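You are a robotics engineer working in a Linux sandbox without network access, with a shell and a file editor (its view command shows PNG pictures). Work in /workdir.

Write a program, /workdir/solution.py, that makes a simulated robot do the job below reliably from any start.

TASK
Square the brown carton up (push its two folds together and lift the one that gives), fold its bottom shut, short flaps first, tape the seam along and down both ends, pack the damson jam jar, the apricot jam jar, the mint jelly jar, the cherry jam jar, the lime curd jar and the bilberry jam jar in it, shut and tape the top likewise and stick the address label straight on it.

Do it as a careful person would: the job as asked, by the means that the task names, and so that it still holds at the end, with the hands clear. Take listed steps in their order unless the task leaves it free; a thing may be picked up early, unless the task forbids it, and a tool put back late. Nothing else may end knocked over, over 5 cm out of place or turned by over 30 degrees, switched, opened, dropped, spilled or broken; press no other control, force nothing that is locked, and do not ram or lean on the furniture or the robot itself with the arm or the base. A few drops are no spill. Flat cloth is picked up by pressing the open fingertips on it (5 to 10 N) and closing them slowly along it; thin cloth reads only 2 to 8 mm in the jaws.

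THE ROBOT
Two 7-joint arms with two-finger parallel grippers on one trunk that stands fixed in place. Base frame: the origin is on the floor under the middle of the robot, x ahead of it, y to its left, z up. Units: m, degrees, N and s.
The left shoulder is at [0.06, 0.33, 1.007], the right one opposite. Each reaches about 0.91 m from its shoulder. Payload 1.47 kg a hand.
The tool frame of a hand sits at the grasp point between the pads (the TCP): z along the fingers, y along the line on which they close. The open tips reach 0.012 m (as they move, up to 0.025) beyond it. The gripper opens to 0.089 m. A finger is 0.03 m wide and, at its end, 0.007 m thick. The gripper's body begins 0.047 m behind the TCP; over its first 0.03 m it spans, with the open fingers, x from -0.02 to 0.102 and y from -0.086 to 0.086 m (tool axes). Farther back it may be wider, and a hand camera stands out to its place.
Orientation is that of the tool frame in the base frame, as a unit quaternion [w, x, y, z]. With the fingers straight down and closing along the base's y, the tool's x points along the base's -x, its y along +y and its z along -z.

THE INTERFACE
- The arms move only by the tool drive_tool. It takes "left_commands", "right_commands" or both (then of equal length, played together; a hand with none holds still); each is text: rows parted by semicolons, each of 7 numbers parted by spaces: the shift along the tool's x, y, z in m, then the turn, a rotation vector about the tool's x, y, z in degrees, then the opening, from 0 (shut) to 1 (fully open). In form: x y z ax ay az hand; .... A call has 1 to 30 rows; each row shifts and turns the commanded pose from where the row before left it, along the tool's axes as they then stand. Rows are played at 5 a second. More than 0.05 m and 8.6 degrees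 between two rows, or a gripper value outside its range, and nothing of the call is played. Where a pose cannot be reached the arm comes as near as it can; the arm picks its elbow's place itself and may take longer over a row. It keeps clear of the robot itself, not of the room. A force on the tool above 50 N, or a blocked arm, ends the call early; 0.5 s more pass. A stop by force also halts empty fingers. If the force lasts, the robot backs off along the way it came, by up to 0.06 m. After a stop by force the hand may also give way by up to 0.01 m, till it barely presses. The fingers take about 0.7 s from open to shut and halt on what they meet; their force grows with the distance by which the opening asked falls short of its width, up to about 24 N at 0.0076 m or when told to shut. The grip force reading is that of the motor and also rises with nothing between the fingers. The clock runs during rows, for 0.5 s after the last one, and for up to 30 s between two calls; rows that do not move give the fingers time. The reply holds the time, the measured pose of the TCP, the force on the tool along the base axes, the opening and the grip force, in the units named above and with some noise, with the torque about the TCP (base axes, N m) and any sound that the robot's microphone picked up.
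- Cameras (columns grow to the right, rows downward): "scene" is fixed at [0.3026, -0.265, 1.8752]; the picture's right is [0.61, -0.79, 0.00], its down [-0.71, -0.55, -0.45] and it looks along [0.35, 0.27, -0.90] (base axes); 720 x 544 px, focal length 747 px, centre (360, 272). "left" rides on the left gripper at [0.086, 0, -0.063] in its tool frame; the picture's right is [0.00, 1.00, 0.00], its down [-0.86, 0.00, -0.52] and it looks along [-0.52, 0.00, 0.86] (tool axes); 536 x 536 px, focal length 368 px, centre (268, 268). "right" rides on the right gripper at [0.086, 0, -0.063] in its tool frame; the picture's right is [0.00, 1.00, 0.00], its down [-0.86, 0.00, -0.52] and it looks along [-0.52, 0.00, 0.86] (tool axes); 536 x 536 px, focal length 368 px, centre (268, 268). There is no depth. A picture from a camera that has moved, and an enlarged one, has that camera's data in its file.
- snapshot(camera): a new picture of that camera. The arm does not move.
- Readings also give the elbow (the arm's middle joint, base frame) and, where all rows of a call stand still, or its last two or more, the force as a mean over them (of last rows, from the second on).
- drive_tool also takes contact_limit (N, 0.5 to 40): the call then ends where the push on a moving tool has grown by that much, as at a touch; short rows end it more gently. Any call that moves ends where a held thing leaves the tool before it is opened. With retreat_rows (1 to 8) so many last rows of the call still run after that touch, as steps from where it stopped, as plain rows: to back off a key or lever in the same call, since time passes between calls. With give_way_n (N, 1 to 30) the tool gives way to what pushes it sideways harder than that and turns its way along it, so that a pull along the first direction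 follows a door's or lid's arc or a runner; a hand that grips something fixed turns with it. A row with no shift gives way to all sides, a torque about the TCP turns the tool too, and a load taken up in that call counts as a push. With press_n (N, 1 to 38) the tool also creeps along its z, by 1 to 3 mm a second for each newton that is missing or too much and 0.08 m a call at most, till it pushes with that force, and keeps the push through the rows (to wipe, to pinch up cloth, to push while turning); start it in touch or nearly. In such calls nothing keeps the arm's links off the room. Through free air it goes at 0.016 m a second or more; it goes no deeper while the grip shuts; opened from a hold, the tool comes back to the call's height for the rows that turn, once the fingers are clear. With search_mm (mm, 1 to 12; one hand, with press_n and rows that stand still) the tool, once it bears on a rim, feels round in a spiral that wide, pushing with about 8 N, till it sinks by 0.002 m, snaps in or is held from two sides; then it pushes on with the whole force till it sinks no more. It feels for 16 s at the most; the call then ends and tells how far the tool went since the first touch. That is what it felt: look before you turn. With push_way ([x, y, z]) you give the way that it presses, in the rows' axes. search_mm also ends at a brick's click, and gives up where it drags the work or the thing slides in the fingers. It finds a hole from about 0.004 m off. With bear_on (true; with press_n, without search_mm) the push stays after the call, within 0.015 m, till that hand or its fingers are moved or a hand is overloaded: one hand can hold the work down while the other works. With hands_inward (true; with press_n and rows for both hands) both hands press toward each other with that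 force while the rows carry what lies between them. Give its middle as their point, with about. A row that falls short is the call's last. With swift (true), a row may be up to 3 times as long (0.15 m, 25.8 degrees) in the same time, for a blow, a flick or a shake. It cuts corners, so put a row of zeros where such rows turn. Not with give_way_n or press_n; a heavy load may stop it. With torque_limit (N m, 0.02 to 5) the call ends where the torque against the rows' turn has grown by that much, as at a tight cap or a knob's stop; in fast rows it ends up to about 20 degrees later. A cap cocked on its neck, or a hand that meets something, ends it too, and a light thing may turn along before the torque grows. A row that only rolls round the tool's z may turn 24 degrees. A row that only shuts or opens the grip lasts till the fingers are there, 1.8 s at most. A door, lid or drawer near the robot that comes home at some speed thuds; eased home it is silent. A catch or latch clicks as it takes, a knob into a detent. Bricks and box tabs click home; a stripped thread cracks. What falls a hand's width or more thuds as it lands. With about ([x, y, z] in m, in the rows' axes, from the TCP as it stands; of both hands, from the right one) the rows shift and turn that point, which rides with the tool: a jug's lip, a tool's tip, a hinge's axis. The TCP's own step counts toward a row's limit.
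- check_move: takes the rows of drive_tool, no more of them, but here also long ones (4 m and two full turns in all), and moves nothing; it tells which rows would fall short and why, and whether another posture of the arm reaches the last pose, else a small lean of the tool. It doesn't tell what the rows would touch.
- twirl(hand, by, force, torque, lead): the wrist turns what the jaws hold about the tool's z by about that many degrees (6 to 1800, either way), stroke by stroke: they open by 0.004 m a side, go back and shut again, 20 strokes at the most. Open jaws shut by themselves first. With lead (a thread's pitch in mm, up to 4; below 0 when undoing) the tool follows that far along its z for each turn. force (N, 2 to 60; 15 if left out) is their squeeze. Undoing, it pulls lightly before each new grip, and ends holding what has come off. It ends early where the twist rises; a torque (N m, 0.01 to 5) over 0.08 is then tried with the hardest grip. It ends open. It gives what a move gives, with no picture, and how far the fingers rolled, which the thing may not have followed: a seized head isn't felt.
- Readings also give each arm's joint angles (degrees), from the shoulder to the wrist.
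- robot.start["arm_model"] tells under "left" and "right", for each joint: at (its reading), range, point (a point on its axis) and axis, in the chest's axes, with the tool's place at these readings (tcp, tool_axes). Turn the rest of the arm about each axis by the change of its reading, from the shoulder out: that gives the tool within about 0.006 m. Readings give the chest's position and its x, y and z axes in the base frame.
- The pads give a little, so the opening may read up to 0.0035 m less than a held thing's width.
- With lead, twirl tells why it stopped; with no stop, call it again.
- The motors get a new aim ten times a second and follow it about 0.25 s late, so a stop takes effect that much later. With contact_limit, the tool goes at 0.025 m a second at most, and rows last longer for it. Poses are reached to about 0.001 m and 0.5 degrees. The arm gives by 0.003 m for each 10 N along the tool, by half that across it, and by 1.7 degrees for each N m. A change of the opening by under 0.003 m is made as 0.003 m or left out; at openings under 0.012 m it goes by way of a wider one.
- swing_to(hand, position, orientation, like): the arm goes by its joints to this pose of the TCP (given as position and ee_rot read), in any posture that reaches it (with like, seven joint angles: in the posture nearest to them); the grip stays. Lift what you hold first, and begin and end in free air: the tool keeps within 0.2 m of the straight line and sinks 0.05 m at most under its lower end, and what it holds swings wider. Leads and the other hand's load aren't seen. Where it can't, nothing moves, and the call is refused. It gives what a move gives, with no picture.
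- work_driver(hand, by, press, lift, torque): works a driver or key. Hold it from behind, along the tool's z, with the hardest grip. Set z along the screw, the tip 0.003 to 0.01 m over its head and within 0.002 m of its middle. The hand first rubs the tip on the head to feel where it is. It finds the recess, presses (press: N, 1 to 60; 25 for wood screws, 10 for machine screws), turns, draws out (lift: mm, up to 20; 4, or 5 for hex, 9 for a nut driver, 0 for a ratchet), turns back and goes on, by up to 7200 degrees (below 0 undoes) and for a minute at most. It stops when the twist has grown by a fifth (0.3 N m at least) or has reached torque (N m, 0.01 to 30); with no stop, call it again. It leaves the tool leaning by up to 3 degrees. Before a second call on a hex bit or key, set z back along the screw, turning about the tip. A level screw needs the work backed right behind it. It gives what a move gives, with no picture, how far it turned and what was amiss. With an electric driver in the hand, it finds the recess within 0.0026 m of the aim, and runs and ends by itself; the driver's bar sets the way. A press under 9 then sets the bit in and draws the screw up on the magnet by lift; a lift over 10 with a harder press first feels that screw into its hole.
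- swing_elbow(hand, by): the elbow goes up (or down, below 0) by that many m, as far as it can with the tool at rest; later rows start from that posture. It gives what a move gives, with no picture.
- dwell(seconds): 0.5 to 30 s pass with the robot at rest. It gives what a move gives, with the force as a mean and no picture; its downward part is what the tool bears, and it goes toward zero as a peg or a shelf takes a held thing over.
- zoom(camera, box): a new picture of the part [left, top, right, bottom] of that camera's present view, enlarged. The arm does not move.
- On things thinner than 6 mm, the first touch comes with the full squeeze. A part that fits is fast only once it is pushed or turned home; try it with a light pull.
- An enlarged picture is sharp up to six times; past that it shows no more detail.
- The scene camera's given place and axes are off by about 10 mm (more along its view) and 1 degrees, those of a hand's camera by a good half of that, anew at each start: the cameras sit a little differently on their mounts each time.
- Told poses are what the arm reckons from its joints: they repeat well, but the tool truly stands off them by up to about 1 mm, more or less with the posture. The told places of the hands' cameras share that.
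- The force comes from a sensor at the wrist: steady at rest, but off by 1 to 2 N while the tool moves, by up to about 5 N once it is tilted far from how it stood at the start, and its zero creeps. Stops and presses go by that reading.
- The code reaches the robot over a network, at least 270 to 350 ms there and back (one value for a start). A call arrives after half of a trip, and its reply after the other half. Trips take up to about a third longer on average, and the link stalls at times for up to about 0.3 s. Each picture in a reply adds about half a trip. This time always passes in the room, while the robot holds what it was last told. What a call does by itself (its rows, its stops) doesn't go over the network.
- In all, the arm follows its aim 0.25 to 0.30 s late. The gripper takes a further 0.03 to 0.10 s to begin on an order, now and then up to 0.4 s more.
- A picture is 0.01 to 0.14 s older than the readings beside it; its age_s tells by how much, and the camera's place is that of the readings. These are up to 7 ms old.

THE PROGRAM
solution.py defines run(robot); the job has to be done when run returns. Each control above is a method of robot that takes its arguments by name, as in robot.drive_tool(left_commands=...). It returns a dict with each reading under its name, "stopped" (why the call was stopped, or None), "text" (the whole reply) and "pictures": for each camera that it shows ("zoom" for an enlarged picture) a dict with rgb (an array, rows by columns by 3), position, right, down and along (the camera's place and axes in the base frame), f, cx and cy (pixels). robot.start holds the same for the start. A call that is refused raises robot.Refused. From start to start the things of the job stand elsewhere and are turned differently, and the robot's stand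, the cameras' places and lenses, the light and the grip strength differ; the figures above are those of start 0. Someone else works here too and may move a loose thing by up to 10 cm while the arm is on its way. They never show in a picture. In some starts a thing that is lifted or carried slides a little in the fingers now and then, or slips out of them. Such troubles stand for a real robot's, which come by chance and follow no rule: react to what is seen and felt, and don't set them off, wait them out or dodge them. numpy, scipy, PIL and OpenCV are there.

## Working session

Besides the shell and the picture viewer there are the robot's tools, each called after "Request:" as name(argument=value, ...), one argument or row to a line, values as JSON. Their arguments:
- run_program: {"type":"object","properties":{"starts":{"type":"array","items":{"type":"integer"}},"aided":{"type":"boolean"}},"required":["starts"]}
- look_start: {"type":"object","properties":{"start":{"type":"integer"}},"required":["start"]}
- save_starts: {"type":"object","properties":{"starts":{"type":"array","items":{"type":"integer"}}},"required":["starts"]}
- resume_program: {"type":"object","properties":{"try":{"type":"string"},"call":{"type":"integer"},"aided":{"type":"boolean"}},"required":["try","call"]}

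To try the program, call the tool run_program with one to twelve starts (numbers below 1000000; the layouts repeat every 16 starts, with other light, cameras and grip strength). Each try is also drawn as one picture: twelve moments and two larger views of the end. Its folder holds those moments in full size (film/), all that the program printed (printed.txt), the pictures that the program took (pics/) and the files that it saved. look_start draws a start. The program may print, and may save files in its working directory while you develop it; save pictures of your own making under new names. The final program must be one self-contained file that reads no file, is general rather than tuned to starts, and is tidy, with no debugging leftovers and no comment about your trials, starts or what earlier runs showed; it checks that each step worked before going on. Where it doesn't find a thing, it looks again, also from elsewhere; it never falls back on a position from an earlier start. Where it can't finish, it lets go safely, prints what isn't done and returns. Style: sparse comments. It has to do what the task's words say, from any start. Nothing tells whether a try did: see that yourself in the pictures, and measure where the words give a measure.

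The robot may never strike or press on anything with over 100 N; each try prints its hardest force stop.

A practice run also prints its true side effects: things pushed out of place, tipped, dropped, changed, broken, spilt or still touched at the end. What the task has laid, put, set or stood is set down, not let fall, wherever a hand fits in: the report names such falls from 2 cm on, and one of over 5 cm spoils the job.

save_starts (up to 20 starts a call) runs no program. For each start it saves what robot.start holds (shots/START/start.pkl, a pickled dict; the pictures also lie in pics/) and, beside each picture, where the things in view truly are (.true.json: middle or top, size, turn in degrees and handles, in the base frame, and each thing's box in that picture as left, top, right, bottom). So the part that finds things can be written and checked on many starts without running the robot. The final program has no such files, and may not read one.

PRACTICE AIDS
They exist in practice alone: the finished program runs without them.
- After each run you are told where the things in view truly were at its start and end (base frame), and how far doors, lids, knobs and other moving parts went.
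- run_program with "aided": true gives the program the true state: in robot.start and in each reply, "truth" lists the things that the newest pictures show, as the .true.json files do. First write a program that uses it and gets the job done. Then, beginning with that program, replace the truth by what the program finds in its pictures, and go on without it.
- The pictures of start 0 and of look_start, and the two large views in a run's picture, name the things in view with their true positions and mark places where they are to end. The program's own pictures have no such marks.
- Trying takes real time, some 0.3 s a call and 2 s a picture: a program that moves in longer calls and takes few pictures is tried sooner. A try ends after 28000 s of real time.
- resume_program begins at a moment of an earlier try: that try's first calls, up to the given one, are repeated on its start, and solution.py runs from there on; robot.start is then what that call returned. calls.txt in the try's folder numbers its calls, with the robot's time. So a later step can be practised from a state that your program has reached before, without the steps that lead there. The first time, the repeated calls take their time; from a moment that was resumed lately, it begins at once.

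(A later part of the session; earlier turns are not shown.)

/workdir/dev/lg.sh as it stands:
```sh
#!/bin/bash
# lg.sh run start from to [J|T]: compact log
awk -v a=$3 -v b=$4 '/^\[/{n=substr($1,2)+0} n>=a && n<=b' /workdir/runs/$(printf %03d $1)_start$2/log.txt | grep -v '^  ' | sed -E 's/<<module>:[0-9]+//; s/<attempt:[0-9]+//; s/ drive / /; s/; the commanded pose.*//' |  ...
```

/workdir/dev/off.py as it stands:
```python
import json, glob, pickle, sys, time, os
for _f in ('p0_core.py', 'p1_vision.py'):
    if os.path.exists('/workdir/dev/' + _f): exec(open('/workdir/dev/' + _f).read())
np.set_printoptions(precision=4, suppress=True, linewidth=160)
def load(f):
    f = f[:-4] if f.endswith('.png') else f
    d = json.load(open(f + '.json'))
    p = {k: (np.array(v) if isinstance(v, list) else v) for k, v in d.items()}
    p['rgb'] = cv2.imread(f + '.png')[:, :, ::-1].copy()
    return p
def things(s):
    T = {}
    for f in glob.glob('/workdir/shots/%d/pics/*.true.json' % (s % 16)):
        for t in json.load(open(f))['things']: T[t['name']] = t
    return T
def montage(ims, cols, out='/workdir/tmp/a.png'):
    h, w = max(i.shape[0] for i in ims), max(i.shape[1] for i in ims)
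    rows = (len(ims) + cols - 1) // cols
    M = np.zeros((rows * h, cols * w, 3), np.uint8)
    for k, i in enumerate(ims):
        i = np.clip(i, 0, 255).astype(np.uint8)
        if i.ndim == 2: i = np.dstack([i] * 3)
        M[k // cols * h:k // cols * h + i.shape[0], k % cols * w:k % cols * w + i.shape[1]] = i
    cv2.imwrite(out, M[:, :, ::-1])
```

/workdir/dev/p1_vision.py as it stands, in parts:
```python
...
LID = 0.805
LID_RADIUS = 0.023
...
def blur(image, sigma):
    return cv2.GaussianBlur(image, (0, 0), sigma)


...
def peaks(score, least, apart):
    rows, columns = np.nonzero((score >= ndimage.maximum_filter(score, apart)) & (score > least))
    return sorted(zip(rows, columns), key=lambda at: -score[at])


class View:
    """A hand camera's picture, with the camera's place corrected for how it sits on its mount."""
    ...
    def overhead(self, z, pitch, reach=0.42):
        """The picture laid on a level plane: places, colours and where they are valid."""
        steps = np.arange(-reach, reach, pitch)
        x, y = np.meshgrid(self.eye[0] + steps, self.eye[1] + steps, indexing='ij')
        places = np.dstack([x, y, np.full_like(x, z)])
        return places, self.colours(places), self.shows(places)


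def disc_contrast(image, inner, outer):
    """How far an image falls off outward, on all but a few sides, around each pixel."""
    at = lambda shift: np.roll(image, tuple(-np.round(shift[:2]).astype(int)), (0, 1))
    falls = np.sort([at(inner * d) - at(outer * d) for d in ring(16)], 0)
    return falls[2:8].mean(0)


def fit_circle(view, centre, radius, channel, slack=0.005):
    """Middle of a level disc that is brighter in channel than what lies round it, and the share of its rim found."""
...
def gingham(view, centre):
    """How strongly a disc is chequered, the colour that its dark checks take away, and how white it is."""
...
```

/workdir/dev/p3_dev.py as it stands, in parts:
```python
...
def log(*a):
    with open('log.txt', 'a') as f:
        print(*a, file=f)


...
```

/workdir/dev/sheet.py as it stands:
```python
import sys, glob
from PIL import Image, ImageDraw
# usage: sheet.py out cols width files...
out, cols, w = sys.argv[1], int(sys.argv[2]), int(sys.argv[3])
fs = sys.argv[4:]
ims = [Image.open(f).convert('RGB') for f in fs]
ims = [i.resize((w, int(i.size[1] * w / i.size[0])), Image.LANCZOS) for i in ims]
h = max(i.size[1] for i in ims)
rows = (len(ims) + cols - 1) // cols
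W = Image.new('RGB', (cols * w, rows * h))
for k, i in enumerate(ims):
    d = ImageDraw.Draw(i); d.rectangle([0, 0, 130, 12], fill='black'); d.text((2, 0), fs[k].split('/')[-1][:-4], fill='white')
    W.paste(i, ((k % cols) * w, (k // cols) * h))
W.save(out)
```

```bash
cd /workdir; dev/lg.sh 50 28 296 312 T | cut -c1-220; echo ...; dev/lg.sh 50 28 328 352 T| cut -c1-220; dev/lg.sh 50 28 362 374 | grep -v "^\[.*rest\|swing"
```

```text
[296 t=740] snaps look_down:915<take_gun:1307 right Bt=45 Bw=89 Ft=51 Lt=88 Rt=88 in [0.549, 0.013, 0.748] yaw 165.0 tilt 90
VISION find_gun [ 0.77  -0.433 -0.25 ]
[297 t=742] take_gun:1315<tape:1335 | R 0.567 -0.400 0.818 F(-0.1 -0.5 0.0) T(0.03 0.00 0.00) o=52.6 
[298 t=745] take_gun:1316<tape:1335 | R 0.568 -0.400 0.773 F(0.0 -0.4 0.3) T(0.03 0.02 0.00) o=52.6 
[299 t=747] grip:248<take_gun:1318 | R 0.568 -0.400 0.773 F(0.4 -0.6 0.1) T(-0.04 0.29 0.00) o=21.8 
[300 t=747] snaps take_gun:1319<tape:1335 right Bt=45 Fb=90 Ft=51 Lb=90 Lw=91 in [0.549, 0.013, 0.748] yaw 165.0 tilt 90
HUB0 -2.6 -2.4 -2.2 -1.8 -1.8 -1.6 -2.6
HUB 0.0
[301 t=752] take_gun:1324<tape:1335 | R 0.567 -0.401 1.054 F(-0.2 -0.3 -4.1) T(-0.07 0.35 0.00) o=21.8 
[302 t=752] snaps check_seat:1327<tape:1336 right Bt=45 Bw=89 Ft=51 Rt=88 Rw=91 in [0.549, 0.013, 0.748] yaw 165.0 gun [0.629, -0.383, 1.049] tilt 0 tilt 90
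HUB 0.2
[303 t=755] tape:1341 | L 0.489 0.029 0.971 F(-0.7 1.0 -0.5) T(-0.14 -0.13 -0.06) o=88.9 
[304 t=759] tape:1342 | L 0.484 0.029 0.873 F(-1.8 1.6 13.3) T(-0.11 -0.11 -0.06) o=35.9 
[305 t=765] come:820<tape:1344 | L 0.484 0.029 0.873 F(-2.0 1.8 13.5) T(-0.12 -0.13 -0.05) o=35.5 | R 0.689 -0.030 1.100 F(1.4 0.3 -4.2) T(-0.02 0.20 0.20) o=21.8 
[306 t=765] snaps check_seat:1327<tape:1345 right Bt=90 Bw=89 Ft=90 Lt=90 Rt=90 Rw=91 in [0.549, 0.013, 0.748] yaw 165.0 gun [0.721, -0.032, 1.037] tilt 92 tilt 90
HUB 8.6
SNAG ('the tape gun has slid in the fingers',) check_seat 1328
[307 t=769] leave:873<leave:1565 | L 0.484 0.029 0.873 F(-1.6 1.4 13.3) T(-0.12 -0.14 -0.01) o=35.5 | R 0.602 -0.282 1.128 F(1.5 0.7 -3.7) T(-0.09 0.20 0.19) o=21.8 
OFFSET 0.0 0.0 0.0 (0.123, 0.1, 0, 12)
[308 t=769] snaps leave:1565<tape:1354 right Bt=90 Bw=89 Ft=90 Lt=90 Rt=90 Rw=91 in [0.549, 0.013, 0.748] yaw 165.0 gun [0.635, -0.283, 1.061] tilt 93 tilt 90
HUB 10.2
[309 t=772] let_go:1429 | L 0.485 0.028 0.878 F(-0.5 1.3 5.1) T(-0.16 -0.16 -0.07) o=48.8 
[310 t=774] let_go:1430 | L 0.460 0.037 0.978 F(-0.5 0.8 -0.7) T(-0.10 -0.13 -0.05) o=48.8 
[311 t=780] travel:1048<put:1088 | R 0.568 -0.399 0.865 F(-0.1 -0.2 -3.8) T(-0.09 0.40 0.00) o=21.8 
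[312 t=782] set_down:1081<put:1089 | R 0.568 -0.399 0.804 F(-0.2 -0.2 -4.1) T(-0.09 0.39 0.00) o=21.8 
...
[328 t=810] snaps look_round:906<survey:966 left Bt=52 Bw=89 Ft=52 Lt=88 Lw=91 Rt=88 in [0.548, 0.013, 0.748] yaw 165.0 tilt 90
[329 t=810] snaps look_round:906<survey:966 right Bt=52 Bw=89 Ft=52 Lt=88 Lw=91 Rt=88 in [0.548, 0.013, 0.748] yaw 165.0 tilt 90
[330 t=815] rest:260<look_round:907 | L 0.420 0.331 1.120 F(-0.5 0.3 -0.7) T(-0.04 -0.08 0.01) o=88.5 | R 0.426 -0.331 1.123 F(0.0 -0.2 0.3) T(-0.01 0.01 0.00) o=88.9 
[331 t=817] swing rest:265<look_round:907 | L 0.420 0.329 1.120 F(-0.7 0.4 -0.3) T(-0.05 -0.09 0.02) o=88.5 
[332 t=822] swing rest:265<look_round:907 | R 0.419 -0.330 1.120 F(-0.3 -0.2 0.1) T(0.00 -0.04 -0.01) o=88.9 
VISION find_gun [ 0.781 -0.433 -0.5  ]
VISION find_label [ 0.56   0.421 16.254  1.481]
[333 t=828] look_at_carton:920<find_carton:927 | L 0.473 0.254 0.994 F(-0.9 0.6 -0.8) T(-0.15 -0.07 0.13) o=88.5 | R 0.474 -0.231 0.994 F(1.3 0.4 0.5) T(-0.12 0.08 0.16) o=88.9 
[334 t=828] snaps look_at_carton:921<find_carton:927 left Bt=52 Bw=89 Ft=52 Lt=88 Rt=88 Rw=91 in [0.548, 0.013, 0.748] yaw 165.0 tilt 90
[335 t=828] snaps look_at_carton:921<find_carton:927 right Bt=52 Bw=89 Ft=52 Lt=88 Rt=88 Rw=91 in [0.548, 0.013, 0.748] yaw 165.0 tilt 90
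CARTON folded 335 2 height 0.7925 expected 0.551 0.012 -15.049 true 0.548 0.013 -15.000 err 3.0 -0.8 0.0
[336 t=836] rest:260<tape:1334 | L 0.419 0.331 1.120 F(-1.1 0.4 -0.4) T(-0.05 -0.15 0.01) o=88.5 | R 0.421 -0.330 1.120 F(-0.1 0.0 0.2) T(-0.04 0.00 0.00) o=88.9 
[337 t=839] look_down:914<take_gun:1307 | R 0.601 -0.428 0.987 F(-0.4 0.1 0.6) T(-0.05 -0.01 -0.01) o=88.9 
[338 t=839] snaps look_down:915<take_gun:1307 right Bt=52 Bw=89 Ft=52 Rt=88 Rw=91 in [0.548, 0.013, 0.748] yaw 165.0 tilt 90
VISION find_gun [ 0.782 -0.434 -0.25 ]
[339 t=841] take_gun:1315<tape:1335 | R 0.579 -0.401 0.818 F(-0.2 -0.3 -0.1) T(0.02 -0.03 -0.01) o=53.4 
[340 t=844] take_gun:1316<tape:1335 | R 0.579 -0.401 0.773 F(-0.1 -0.4 0.4) T(0.02 0.00 0.00) o=53.4 
[341 t=846] grip:248<take_gun:1318 | R 0.579 -0.401 0.773 F(0.7 -0.4 0.5) T(-0.12 0.22 0.00) o=21.8 
[342 t=846] snaps take_gun:1319<tape:1335 right Bt=52 Fb=90 Ft=52 Lb=90 Lw=91 in [0.548, 0.013, 0.748] yaw 165.0 tilt 90
HUB0 -2.0 -1.6 -1.2 -0.8 -0.8 -0.6 -1.2
HUB 0.0
[343 t=851] take_gun:1324<tape:1335 | R 0.579 -0.401 1.053 F(-0.4 -0.1 -3.9) T(-0.10 0.29 0.00) o=21.8 
[344 t=851] snaps check_seat:1327<tape:1336 right Bt=52 Bw=89 Ft=52 Rt=88 Rw=91 in [0.548, 0.013, 0.748] yaw 165.0 gun [0.64, -0.384, 1.049] tilt 0 tilt 90
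HUB 0.2
[345 t=854] tape:1341 | L 0.487 0.029 0.973 F(-1.1 0.8 -0.7) T(-0.12 -0.21 -0.04) o=88.5 
[346 t=858] tape:1342 | L 0.484 0.030 0.873 F(-0.9 1.5 10.5) T(-0.09 -0.12 -0.05) o=34.7 
[347 t=863] come:820<tape:1344 | R 0.641 -0.230 1.118 F(1.4 0.4 0.2) T(-0.06 0.02 0.18) o=5.1 heard: thud, thud stopped in row 18 (right hand): the held thing left the tool
SNAG ('a thing slipped out of the right hand',) check_holds 219
[348 t=868] leave:873<leave:1565 | R 0.602 -0.281 1.128 F(1.2 0.7 -0.1) T(-0.02 0.00 0.16) o=5.1 
OFFSET 0.0 0.0 0.0 (0.123, 0.1, 0, 12)
[349 t=868] snaps leave:1565<tape:1354 right Bt=88 Bw=89 Fb=90 Ft=88 Lt=90 Rt=90 Rw=91 in [0.548, 0.013, 0.748] yaw 165.0 tilt 90
HUB 10.6
[350 t=871] let_go:1429 | L 0.485 0.029 0.878 F(-0.6 1.0 5.0) T(-0.15 -0.14 -0.08) o=48.0 | R 0.601 -0.281 1.128 F(1.3 0.6 0.3) T(-0.07 0.02 0.16) o=17.9 
[351 t=873] let_go:1430 | L 0.461 0.036 0.985 F(-0.3 1.1 -0.9) T(-0.15 -0.12 -0.07) o=47.6 | R 0.591 -0.320 1.208 F(1.5 0.6 -0.1) T(-0.02 0.01 0.18) o=17.9 
[352 t=878] rest:260<let_go:1433 | L 0.420 0.330 1.117 F(-1.0 0.8 -1.4) T(-0.11 -0.14 0.00) o=87.4 | R 0.420 -0.330 1.121 F(-0.7 -0.2 0.1) T(-0.01 -0.09 0.00) o=88.5 
[362 t=892] snaps look_round:906<survey:966 right Bt=53 Ft=52 Rt=88 in [0.548, 0.013, 0.748] yaw 165.0 tilt 90
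[363 t=896] look_round:905<survey:966 | L 0.521 0.123 1.113 F(-0.3 1.0 -1.0) o=87.4 | R 0.537 -0.428 1.138 F(1.1 -0.1 -0.1) o=88.5 
[364 t=896] snaps look_round:906<survey:966 left Bt=53 Bw=89 Ft=52 Lt=88 Lw=91 Rt=88 Rw=91 in [0.548, 0.013, 0.748] yaw 165.0 tilt 90
[365 t=896] snaps look_round:906<survey:966 right Bt=53 Bw=89 Ft=52 Lt=88 Lw=91 Rt=88 Rw=91 in [0.548, 0.013, 0.748] yaw 165.0 tilt 90
VISION find_gun None
VISION find_label [ 0.56   0.421 16.328  1.477]
[369 t=910] look_at_carton:920<find_carton:927 | L 0.409 0.205 1.011 F(-0.8 0.8 -0.4) o=87.4 | R 0.410 -0.181 1.010 F(0.8 0.8 0.7) o=88.5 
[370 t=910] snaps look_at_carton:921<find_carton:927 left Bt=53 Bw=89 Fb=90 Ft=52 Lt=88 Rt=88 Rw=91 in [0.548, 0.013, 0.748] yaw 165.0 tilt 90
[371 t=910] snaps look_at_carton:921<find_carton:927 right Bt=53 Bw=89 Fb=90 Ft=52 Lt=88 Rt=88 Rw=91 in [0.548, 0.013, 0.748] yaw 165.0 tilt 90
CARTON folded 371 2 height 0.7925 expected 0.551 0.012 -14.955 true 0.548 0.013 -15.000 err 2.0 -0.4 -0.7
[373 t=920] look_down:914<take_gun:1307 | R 0.554 -0.387 0.998 F(-0.7 0.7 0.9) o=88.5 
[374 t=920] snaps look_down:915<take_gun:1307 right Bt=53 Bw=89 Ft=52 Lt=88 Rt=88 Rw=91 in [0.548, 0.013, 0.748] yaw 165.0 tilt 90
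VISION find_gun None
SNAG ('the tape gun is not where it was',) take_gun 1310
```

```bash
cd /workdir; ls runs/050_start28/pics/ | grep png | awk -F_ '$1>345 && $1<450' | tr '\n' ' '; ls runs/050_start28/film | tr '\n' ' '; ls runs/050_start28; python3 - <<'EOF'
import pickle,numpy as np
d=pickle.load(open('/workdir/runs/050_start28/state_19.pkl','rb'))['job']; print(d['card'], d['work'], d['gun'])
EOF
```

```text
347_right.png 351_right.png 353_right.png 358_right.png 360_right.png 371_left.png 372_right.png 374_left.png 375_right.png 378_left.png 379_right.png 381_left.png 382_right.png 387_left.png 388_right.png 391_right.png 395_right.png 398_right.png 403_right.png 409_left.png 410_right.png 412_left.png 413_right.png 415_left.png 416_right.png 419_left.png 420_right.png 425_left.png 426_right.png 429_right.png 435_left.png 436_right.png 438_left.png 439_right.png 441_left.png 442_right.png 445_left.png 446_right.png 00_0s.png 01_36s.png 02_72s.png 03_122s.png 04_171s.png 05_253s.png 06_356s.png 07_497s.png 08_648s.png 09_806s.png 10_945s.png 11_1029s.png calls.txt
film
film.png
log.txt
pics
printed.txt
solution.py
state_00.pkl
state_01.pkl
state_02.pkl
state_03.pkl
state_04.pkl
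state_05.pkl
state_06.pkl
state_07.pkl
state_08.pkl
state_09.pkl
state_10.pkl
state_11.pkl
state_12.pkl
state_13.pkl
state_14.pkl
state_15.pkl
state_16.pkl
state_17.pkl
state_18.pkl
state_19.pkl
truth_004.json
truth_005.json
truth_007.json
truth_008.json
truth_010.json
truth_011.json
truth_013.json
truth_014.json
truth_019.json
truth_030.json
truth_041.json
truth_052.json
truth_063.json
truth_075.json
truth_076.json
truth_078.json
truth_079.json
truth_081.json
truth_082.json
truth_084.json
truth_085.json
truth_099.json
truth_100.json
truth_111.json
truth_112.json
truth_121.json
truth_122.json
truth_131.json
truth_132.json
truth_136.json
truth_140.json
truth_142.json
truth_146.json
truth_165.json
truth_175.json
truth_176.json
truth_186.json
truth_187.json
truth_193.json
truth_194.json
truth_197.json
truth_207.json
truth_210.json
truth_220.json
truth_223.json
truth_233.json
truth_236.json
truth_246.json
truth_249.json
truth_259.json
truth_262.json
truth_272.json
truth_278.json
truth_280.json
truth_281.json
truth_290.json
truth_291.json
truth_296.json
truth_300.json
truth_302.json
truth_306.json
truth_308.json
truth_319.json
truth_320.json
truth_322.json
truth_323.json
truth_325.json
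truth_326.json
truth_328.json
truth_329.json
truth_334.json
truth_335.json
truth_338.json
truth_342.json
truth_344.json
truth_349.json
truth_355.json
truth_356.json
truth_358.json
truth_359.json
truth_361.json
truth_362.json
truth_364.json
truth_365.json
truth_370.json
truth_371.json
truth_374.json
truth_380.json
truth_381.json
truth_383.json
truth_384.json
truth_386.json
truth_387.json
truth_389.json
truth_390.json
truth_395.json
truth_396.json
truth_399.json
truth_405.json
truth_406.json
truth_408.json
truth_409.json
truth_411.json
truth_412.json
truth_414.json
truth_415.json
truth_420.json
truth_421.json
truth_424.json
truth_428.json
[[ 0.83196269 -0.224       0.74      ]
 [ 0.91493927  0.18        0.74      ]] [ 5.55e-01  1.00e-02 -1.50e+01] [ 0.76915744 -0.43335506  0.        ]
```

View /workdir/runs/050_start28/film.png

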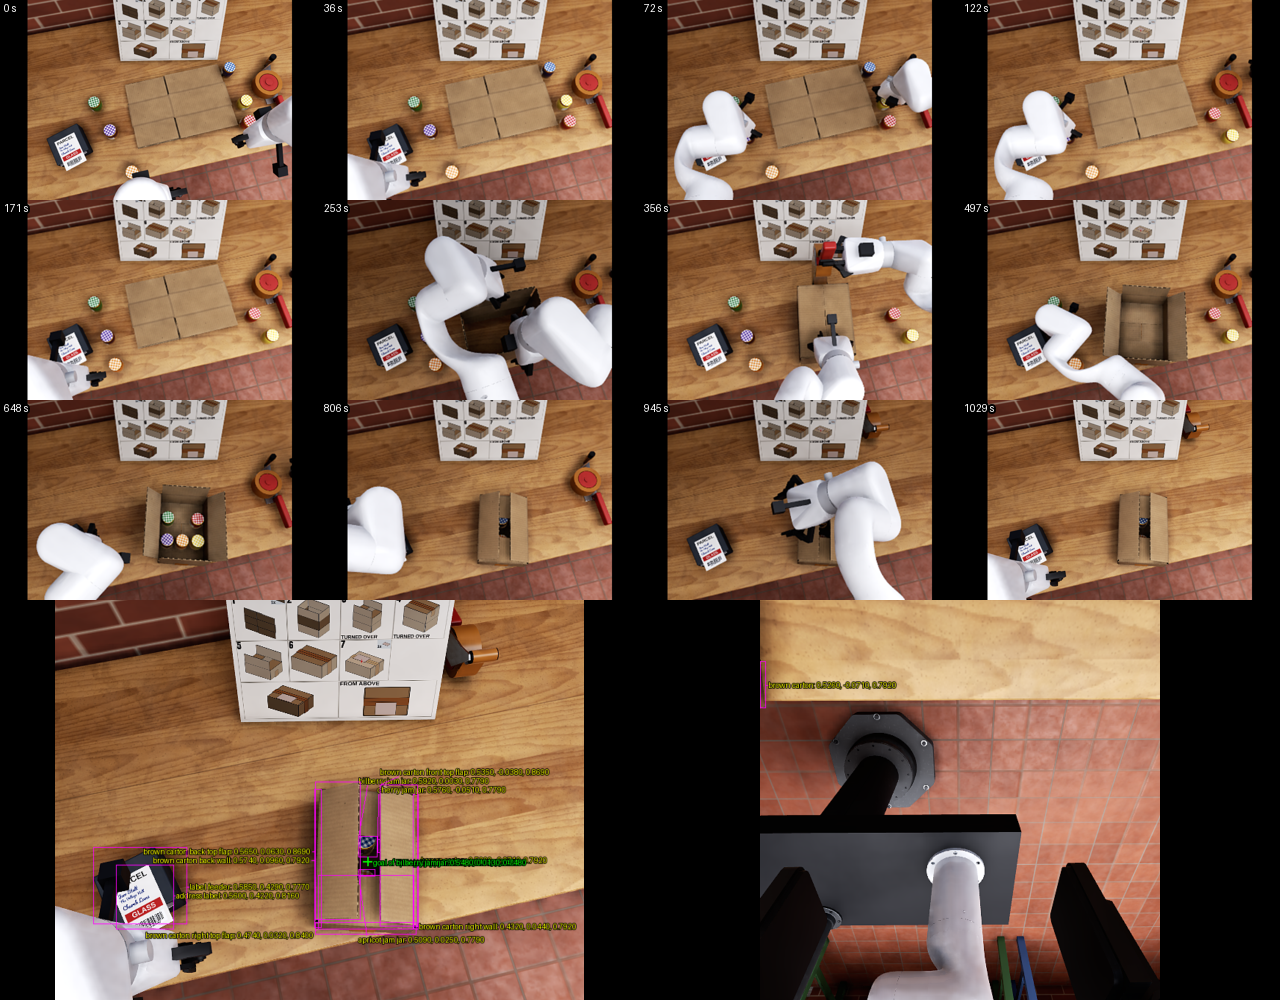

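```bash
cd /workdir; cat > dev/slides.py <<'EOF'
import re,sys,glob
for f in sorted(sum([glob.glob('/workdir/runs/%s*/log.txt'%r) for r in sys.argv[1:]],[])):
    L=open(f).read().split('\n'); out=[]; z0=None
    for i,l in enumerate(L):
        m=re.search(r'drive grip:\d+<(\w+).*\| [LR] \S+ \S+ (\S+) .* o=(\S+)',l)
        if m: z0=float(m[2]); w=float(m[3])
        m=re.search(r'drive release:\d+<(\w+):\d+ \| [LR] \S+ \S+ (\S+)',l)
        if m and z0: out.append('%s%d'%('G' if w<30 else 'k' if m[1]=='pack' else 'p', round(1000*(float(m[2])-z0))-(7 if m[1]=='pack' else 0)))
        if 'SNAG' in l and 'slip' in l: out.append('SLIP')
        if 'SNAG' in l and ('missed' in l or 'in the way' in l): out.append('MISS')
        if 'SNAG' in l and 'slid in' in l: out.append('SLID')
    print(f.split('/')[3], ' '.join(out))
EOF
python3 dev/slides.py 042 043 044 049 050; sed -n 344,349p runs/050_start28/calls.txt
```

```text
042_start16 p5 p0 p0 p0 p1 G1 k0 k1
042_start17 p0 p0 p0 p0
042_start18 p0 p0
042_start19 p0 p0 p0 p0
042_start22 p1 p0 p-1 p0 G0 k0 k0 k16 k0 k15 k0 G0
043_start32 p0 p0 p0 p0 p0 G2 k7 k0 k0 k1 k-1 k7 G4
043_start33 p0 p0 p0 p0 p1
043_start34 p5 p0 p0 p2 p1 G0 k0 k1 k0 k-1 k0 k9 G9
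043_start35 p-1 p0 MISS p0 p0 G-1 k0 k0 k-1 k0 k0 k0 G0
044_start49 p0 p0 p0 p0 p-1 G1 k1 k0 k0 k0 k0 k1 G1
044_start52 SLIP MISS p0 p0 p0 p0 p1 p-1 G29 G-1
044_start53 p0 p4 p1 p1 G0 k0 k0 k0 k0 k0 k0 G0
044_start54 p1 p0 p0 p0 G-1 G1 G1 G1 G1
044_start55 p0 p0 p0 p0 G0 k0 k1 k0 k0 k0 k0 G0
044_start56 p0 p0 G0 k0 k1 k1 MISS k1 k1 k0 G1
049_start10 p0 p0 p0 p3 p1 G1 k0 k0 k0 SLIP k1 k0 k0 G0
049_start52 p-1 p0 p0 p0 p2 SLIP p0 G-1 k3 MISS p1 k1 k1 k7 k0 k0 G1
049_start55 p0 p0 p0 p0 G0 G-1 G0 G0 G0
049_start9 p0 p0 p0 p0 p0 G-1 k0 k0 k1 k0 k0 k1 G2
050_start11 
050_start13 p1 p0 p0 p0 p0 G0 k1 k0 k0 k0 k0 k0 G-1 G-1
050_start14 p0 p0 p0 p0 p0 G1 k1 k0 k0 k0 k0 k0 G-1
050_start15 p0 p0 p0 p0 G2 k0 k0 k0 k1 k1 k0 G2
050_start28 p0 p0 p0 p0 p0 G0 k0 k1 k0 k0 k0 k0 SLID G6 SLIP
050_start55 p0 p0 MISS p0
344 851.0 s snapshot
345 853.9 s drive_tool
346 858.3 s drive_tool
347 863.1 s drive_tool
348 867.6 s drive_tool
349 867.9 s snapshot
```

```bash
cd /workdir; dev/lg.sh 50 13 304 336 | grep -v "rest:\|swing" | sed -E 's/\| L [^|]*\|/|/' | cut -c1-170; ls runs/050_start13/pics/*.png | awk -F/ '{print $4}' | awk -F_ '$1>340 && $1<400' | tr '\n' ' '; tail -5 runs/050_start14/log.txt | cut -c1-200; ls runs/050_start14 | grep -v "truth\|state"
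```

```text
[304 t=767] tape:1342 | L 0.489 0.036 0.873 F(-1.8 1.5 14.0) o=37.1 
[305 t=773] come:820<tape:1344 | R 0.693 -0.026 1.100 F(0.9 0.1 -4.5) o=22.0 
[306 t=773] snaps check_seat:1327<tape:1345 right Bb=90 Bt=90 Bw=89 Ft=90 Lt=90 Rt=90 Rw=91 in [0.553, 0.015, 0.748] yaw 165.0 gun [0.723, -0.029, 1.046] tilt 91 tilt 90
HUB 0.2
[307 t=776] climb:841<tape:1346 | R 0.705 -0.030 1.006 F(0.7 0.0 -4.3) o=22.0 
[308 t=777] roll:825<climb:844 | R 0.693 -0.026 1.006 F(3.0 -0.6 -4.3) o=22.0 
[309 t=779] roll:825<bear:834 | R 0.687 -0.025 1.006 F(5.2 -1.3 -4.3) o=22.0 heard: rip
[310 t=780] roll:825<bear:834 | R 0.685 -0.025 1.006 F(6.0 -1.0 -4.7) o=22.3 
[311 t=782] roll:825<climb:846 | R 0.684 -0.026 1.025 F(5.8 -1.5 -4.6) o=22.3 heard: rip
[312 t=785] roll:825<climb:849 | R 0.662 -0.018 1.062 F(0.7 0.1 -4.5) o=22.0 heard: rip
[313 t=788] roll:825<climb:850 | R 0.604 -0.001 1.060 F(0.9 -0.2 0.6) o=22.0 heard: snap, rip
[314 t=793] tape:1348 | L 0.620 0.167 0.933 F(0.6 0.1 0.4) o=44.1 
[315 t=798] roll:825<tape:1349 | R 0.443 0.044 1.037 F(1.4 -0.2 2.8) o=22.0 heard: rip, rip, rip
[316 t=804] roll:825<tape:1350 | R 0.310 0.082 0.986 F(1.5 -0.3 2.1) o=22.0 heard: rip, rip, rip
[317 t=806] tape:1351 | L 0.580 0.022 0.872 F(-2.9 1.1 12.3) o=45.2 
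[318 t=809] descend:857<tape:1352 | R 0.253 0.098 0.941 F(0.9 0.2 -4.0) o=22.0 heard: rip
[319 t=811] roll:825<bear:834 | R 0.256 0.097 0.942 F(0.5 0.1 -4.6) o=22.0 
[320 t=812] roll:825<bear:834 | R 0.258 0.098 0.942 F(-2.3 0.7 -4.0) o=22.0 
[321 t=814] roll:825<bear:834 | R 0.258 0.098 0.942 F(-3.8 1.3 -3.9) o=22.0 heard: rip
[322 t=816] roll:825<descend:859 | R 0.258 0.098 0.926 F(-3.3 1.1 -4.1) o=22.0 heard: rip
[323 t=818] roll:825<descend:860 | R 0.259 0.097 0.905 F(-4.3 1.4 -4.0) o=22.0 heard: rip
[324 t=820] descend:864<tape:1352 | R 0.311 0.082 0.965 F(-0.5 0.4 -4.6) o=22.0 heard: snap, rip, snap, rip
[325 t=824] leave:873<leave:1565 | R 0.379 -0.159 1.089 F(0.5 0.1 -4.7) o=22.0 heard: snap
OFFSET 2.4 0.0 -1.8 (-0.123, 0.005, 180, 45)
[326 t=824] snaps leave:1565<tape:1354 right Bb=90 Bt=90 Bw=89 Ft=90 Lt=90 Lw=91 Rt=90 in [0.553, 0.015, 0.748] yaw 165.0 gun [0.433, -0.169, 1.058] tilt 90 tilt 90
HUB 0.2
[327 t=827] tape:1355 | L 0.620 0.166 0.991 F(0.5 0.5 -0.3) o=44.1 
[328 t=832] travel:1048<put:1088 | R 0.523 -0.396 0.865 F(0.9 -0.2 -4.5) o=22.0 
[329 t=834] set_down:1081<put:1089 | R 0.523 -0.396 0.804 F(0.7 -0.2 -4.2) o=22.0 
[330 t=836] set_down:1082<put:1089 | R 0.523 -0.396 0.774 F(0.9 -0.5 -2.7) o=22.0 TOUCH
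[331 t=839] release:255<put:1090 | R 0.523 -0.396 0.773 F(0.6 -0.5 -0.6) o=46.4 
[332 t=840] put:1091<tape:1356 | R 0.520 -0.397 0.872 F(0.5 -0.3 -0.5) o=46.4 
[334 t=850] look_at_carton:920<find_carton:927 | R 0.449 -0.192 0.992 F(0.6 -0.2 -0.3) o=88.7 
[335 t=850] snaps look_at_carton:921<find_carton:927 left Bb=90 Bt=90 Bw=89 Fb=90 Ft=90 Lt=90 Rt=90 Rw=91 in [0.553, 0.015, 0.748] yaw 165.0 tilt 90
[336 t=850] snaps look_at_carton:921<find_carton:927 right Bb=90 Bt=90 Bw=89 Fb=90 Ft=90 Lt=90 Rt=90 Rw=91 in [0.553, 0.015, 0.748] yaw 165.0 tilt 90
CARTON shut 336 2 height 0.7925 expected 0.555 0.016 -15.783 true 0.553 0.015 -15.000 err 1.5 0.6 -0.4
VISION taped_share 0.782608695652174
SNAG ('the tape does not cover the seam',) tape 1359
341_right.png 346_right.png 350_right.png 352_right.png 357_right.png 378_right.png 387_left.png 388_right.png 395_left.png 396_right.png 398_left.png 399_right.png [353 t=917] drive lay_label:1399<stick_label:1414 | L 0.508 0.076 0.889 F(-3.1 0.9 -1.3) T(-0.15 -0.38 0.04) o=12.0 J(32 18 14 150 38 -49 76) 
[354 t=920] drive lay_label:1400<stick_label:1414 | L 0.524 0.282 1.004 F(0.8 0.6 -1.0) T(-0.07 0.12 0.02) o=12.0 J(-9 31 24 71 168 -80 -75) 
[355 t=923] drive stick_label:1416<attempt:1441 | R 0.588 0.048 0.869 F(-0.8 0.2 3.2) T(-0.11 0.06 0.01) o=0.0 J(24 31 10 97 14 38 36) 
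[356 t=925] drive stick_label:1416<attempt:1441 | R 0.551 0.057 0.869 F(-0.8 -0.5 3.2) T(-0.04 0.05 0.01) o=0.0 J(26 26 10 105 15 35 38) 
[357 t=927] drive stick_label:1417<attempt:1441 | R 0.551 0.057 0.947 F(0.2 0.8 0.1) T(-0.07 0.03 0.01) o=0.0 J(26 20 10 100 13 45 41) 
log.txt
pics
printed.txt
solution.py
```

```bash
cd /workdir; dev/lg.sh 50 11 17 20; ls runs/050_start11/pics/*.png | awk -F/ '{print $4}' | tr '\n' ' ' | cut -c1-400; python3 dev/sheet.py tmp/a.png 2 536 runs/050_start11/pics/022_left.png runs/050_start55/pics/$(ls runs/050_start55/pics | grep scene.png | tail -1) && echo ok
```

```text
[17 t=35] swing rest:265<look_round:907 | R 0.420 -0.330 1.120 F(-0.5 0.0 -0.2) o=88.8 
VISION find_gun [ 0.768 -0.38   0.25 ]
VISION find_label [0.619 0.425 0.437 1.504]
VISION find_flat [ 0.593  0.07  11.262  0.402]
=== STEP 1 square the carton up square after call 17
[18 t=42] travel:1048<pick_jar:1061 | L 0.741 0.298 0.906 F(-0.1 -0.2 0.2) o=75.9 
[19 t=42] snaps pick_jar:1062<park:1095 left Bt=0 Ft=0 Lb=0 Lt=0 Lw=2 in [0.535, 0.142, 0.828] yaw -79.0 tilt 0
SNAG ('the mint jelly jar is not where it was',) pick_jar 1063
[20 t=45] let_go:1429 | L 0.740 0.298 0.906 F(0.0 0.1 0.3) o=88.8 | R 0.420 -0.330 1.120 F(0.0 -0.4 -0.1) o=88.8 
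000_left.png 000_right.png 000_scene.png 006_left.png 007_right.png 009_left.png 010_right.png 013_left.png 014_right.png 017_left.png 018_right.png 025_left.png 033_left.png 034_right.png 036_left.png 037_right.png 040_left.png 041_right.png 044_left.png 045_right.png 053_left.png 061_left.png 062_right.png 064_left.png 065_right.png 068_left.png 069_right.png 071_left.png 072_right.png 079_left.Traceback (most recent call last):
  File "/workdir/dev/sheet.py", line 6, in <module>
    ims = [Image.open(f).convert('RGB') for f in fs]
           ~~~~~~~~~~^^^
    fp = builtins.open(filename, "rb")
FileNotFoundError: [Errno 2] No such file or directory: 'runs/050_start11/pics/022_left.png'
```

```bash
cd /workdir; python3 dev/sheet.py tmp/a.png 2 600 runs/050_start11/pics/025_left.png runs/050_start55/pics/$(ls runs/050_start55/pics | grep scene.png | tail -1) && echo ok; cat dev/t8.py | head -30
```

```text
ok
exec(open('/workdir/dev/off.py').read())
import sys
d=sys.argv[1]; ims=[]
for n in sys.argv[2:]:
    f=glob.glob('/workdir/runs/%s/pics/%03d_*.png'%(d,int(n)))[0]
    p=load(f); v=View(p,'left' if 'left' in f else 'right',STROKE,np.zeros(6))
    im=p['rgb'].copy()
    for c,h in find_lids(v):
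        print(n,c,h); cv2.circle(im,tuple(int(x) for x in v.project(c)),25,(255,0,255),2)
    im[v.open<0.5]//=2
    ims.append(cv2.resize(im,(400,400),interpolation=cv2.INTER_AREA))
montage(ims,3)
```

View /workdir/tmp/a.png

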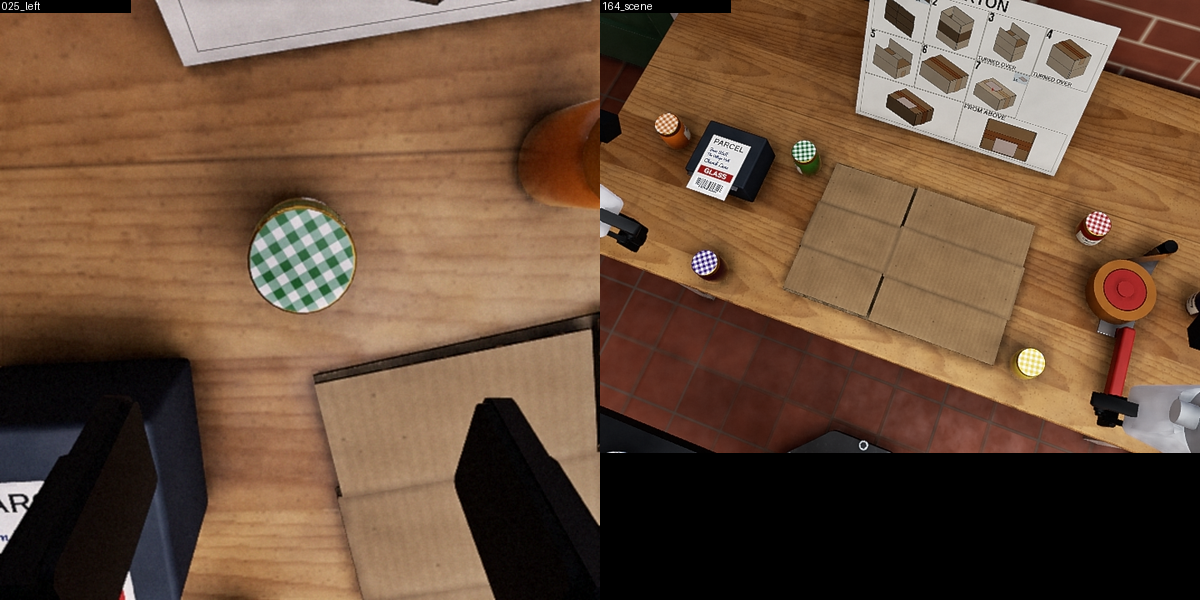

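```bash
cd /workdir; cat > tmp/t.py <<'EOF'
exec(open('/workdir/dev/off.py').read())
J = pickle.load(open('/workdir/runs/050_start11/state_01.pkl','rb'))['job']
print(J['jars'], J['mounts'])
for n in (25,53,79):
    view = View(load('/workdir/runs/050_start11/pics/%03d_left.png'%n), 'left', 0.076, J['mounts']['left'])
    pitch = 0.002
    places, rgb, valid = view.overhead(LID, pitch)
    blue = blur(rgb[..., 2], 1.1)
    score = disc_contrast(blue, 0.018 / pitch, 0.028 / pitch) / (blur(blue, 4) + 20) * ndimage.minimum_filter(valid, 27)
    for at in peaks(score, 0.02, 15)[:3]:
        centre, rim = fit_circle(view, places[at], LID_RADIUS, lambda c: c[..., 2] + 0.5 * c[..., 1])
        print(n, places[at], '%.2f' % score[at], centre, rim, gingham(view, centre))
EOF
python3 tmp/t.py
```

```text
{'damson jam': array([0.4857, 0.3539, 0.805 ]), 'apricot jam': array([0.804 , 0.1579, 0.805 ]), 'mint jelly': array([0.7677, 0.2969, 0.805 ]), 'cherry jam': array([ 0.4699, -0.1954,  0.805 ]), 'lime curd': array([ 0.6897, -0.2205,  0.805 ]), 'bilberry jam': array([ 0.7686, -0.1916,  0.805 ])} {'left': array([-0.0005, -0.0048,  0.0224,  0.0009, -0.0007,  0.0071]), 'right': array([ 0.0013, -0.007 ,  0.0077,  0.0007, -0.0079, -0.0053])}
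25 [0.7776 0.2973 0.805 ] 0.31 [0.7753 0.2963 0.805 ] 0.0 (np.float64(0.5587317127760008), array([0.6587, 0.462 , 0.6177], dtype=float32), np.float32(133.0625))
25 [0.7276 0.3213 0.805 ] 0.12 [0.7263 0.3213 0.805 ] 0.4583333333333333 (np.float64(0.0032407350146282754), array([0.2168, 0.2938, 0.3156], dtype=float32), np.float32(85.4375))
25 [0.6376 0.3093 0.805 ] 0.08 [0.6352 0.3082 0.805 ] 0.3958333333333333 (np.float64(0.014244743408915165), array([0.0799, 0.1294, 0.1613], dtype=float32), np.float32(97.16699))
53 [0.7744 0.296  0.805 ] 0.32 [0.7754 0.2962 0.805 ] 0.0 (np.float64(0.550431569994976), array([0.6554, 0.4611, 0.6163], dtype=float32), np.float32(139.9707))
53 [0.7284 0.32   0.805 ] 0.12 [0.7255 0.3196 0.805 ] 0.5 (np.float64(0.004580961387541348), array([0.1937, 0.2662, 0.287 ], dtype=float32), np.float32(92.404785))
53 [0.8044 0.252  0.805 ] 0.08 [0.8043 0.254  0.805 ] 0.5 (np.float64(0.006939109309543925), array([0.1635, 0.2386, 0.2729], dtype=float32), np.float32(89.61719))
79 [0.7762 0.2971 0.805 ] 0.29 [0.7754 0.296  0.805 ] 0.0 (np.float64(0.5591402249308631), array([0.6514, 0.4591, 0.6133], dtype=float32), np.float32(145.16797))
79 [0.7262 0.3191 0.805 ] 0.13 [0.7238 0.3187 0.805 ] 0.4583333333333333 (np.float64(0.00403501912981539), array([0.1844, 0.2521, 0.2707], dtype=float32), np.float32(94.60498))
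79 [0.8022 0.2531 0.805 ] 0.08 [0.7991 0.2522 0.805 ] 0.5208333333333334 (np.float64(0.007926184355558225), array([0.1808, 0.2649, 0.3082], dtype=float32), np.float32(96.2207))
```

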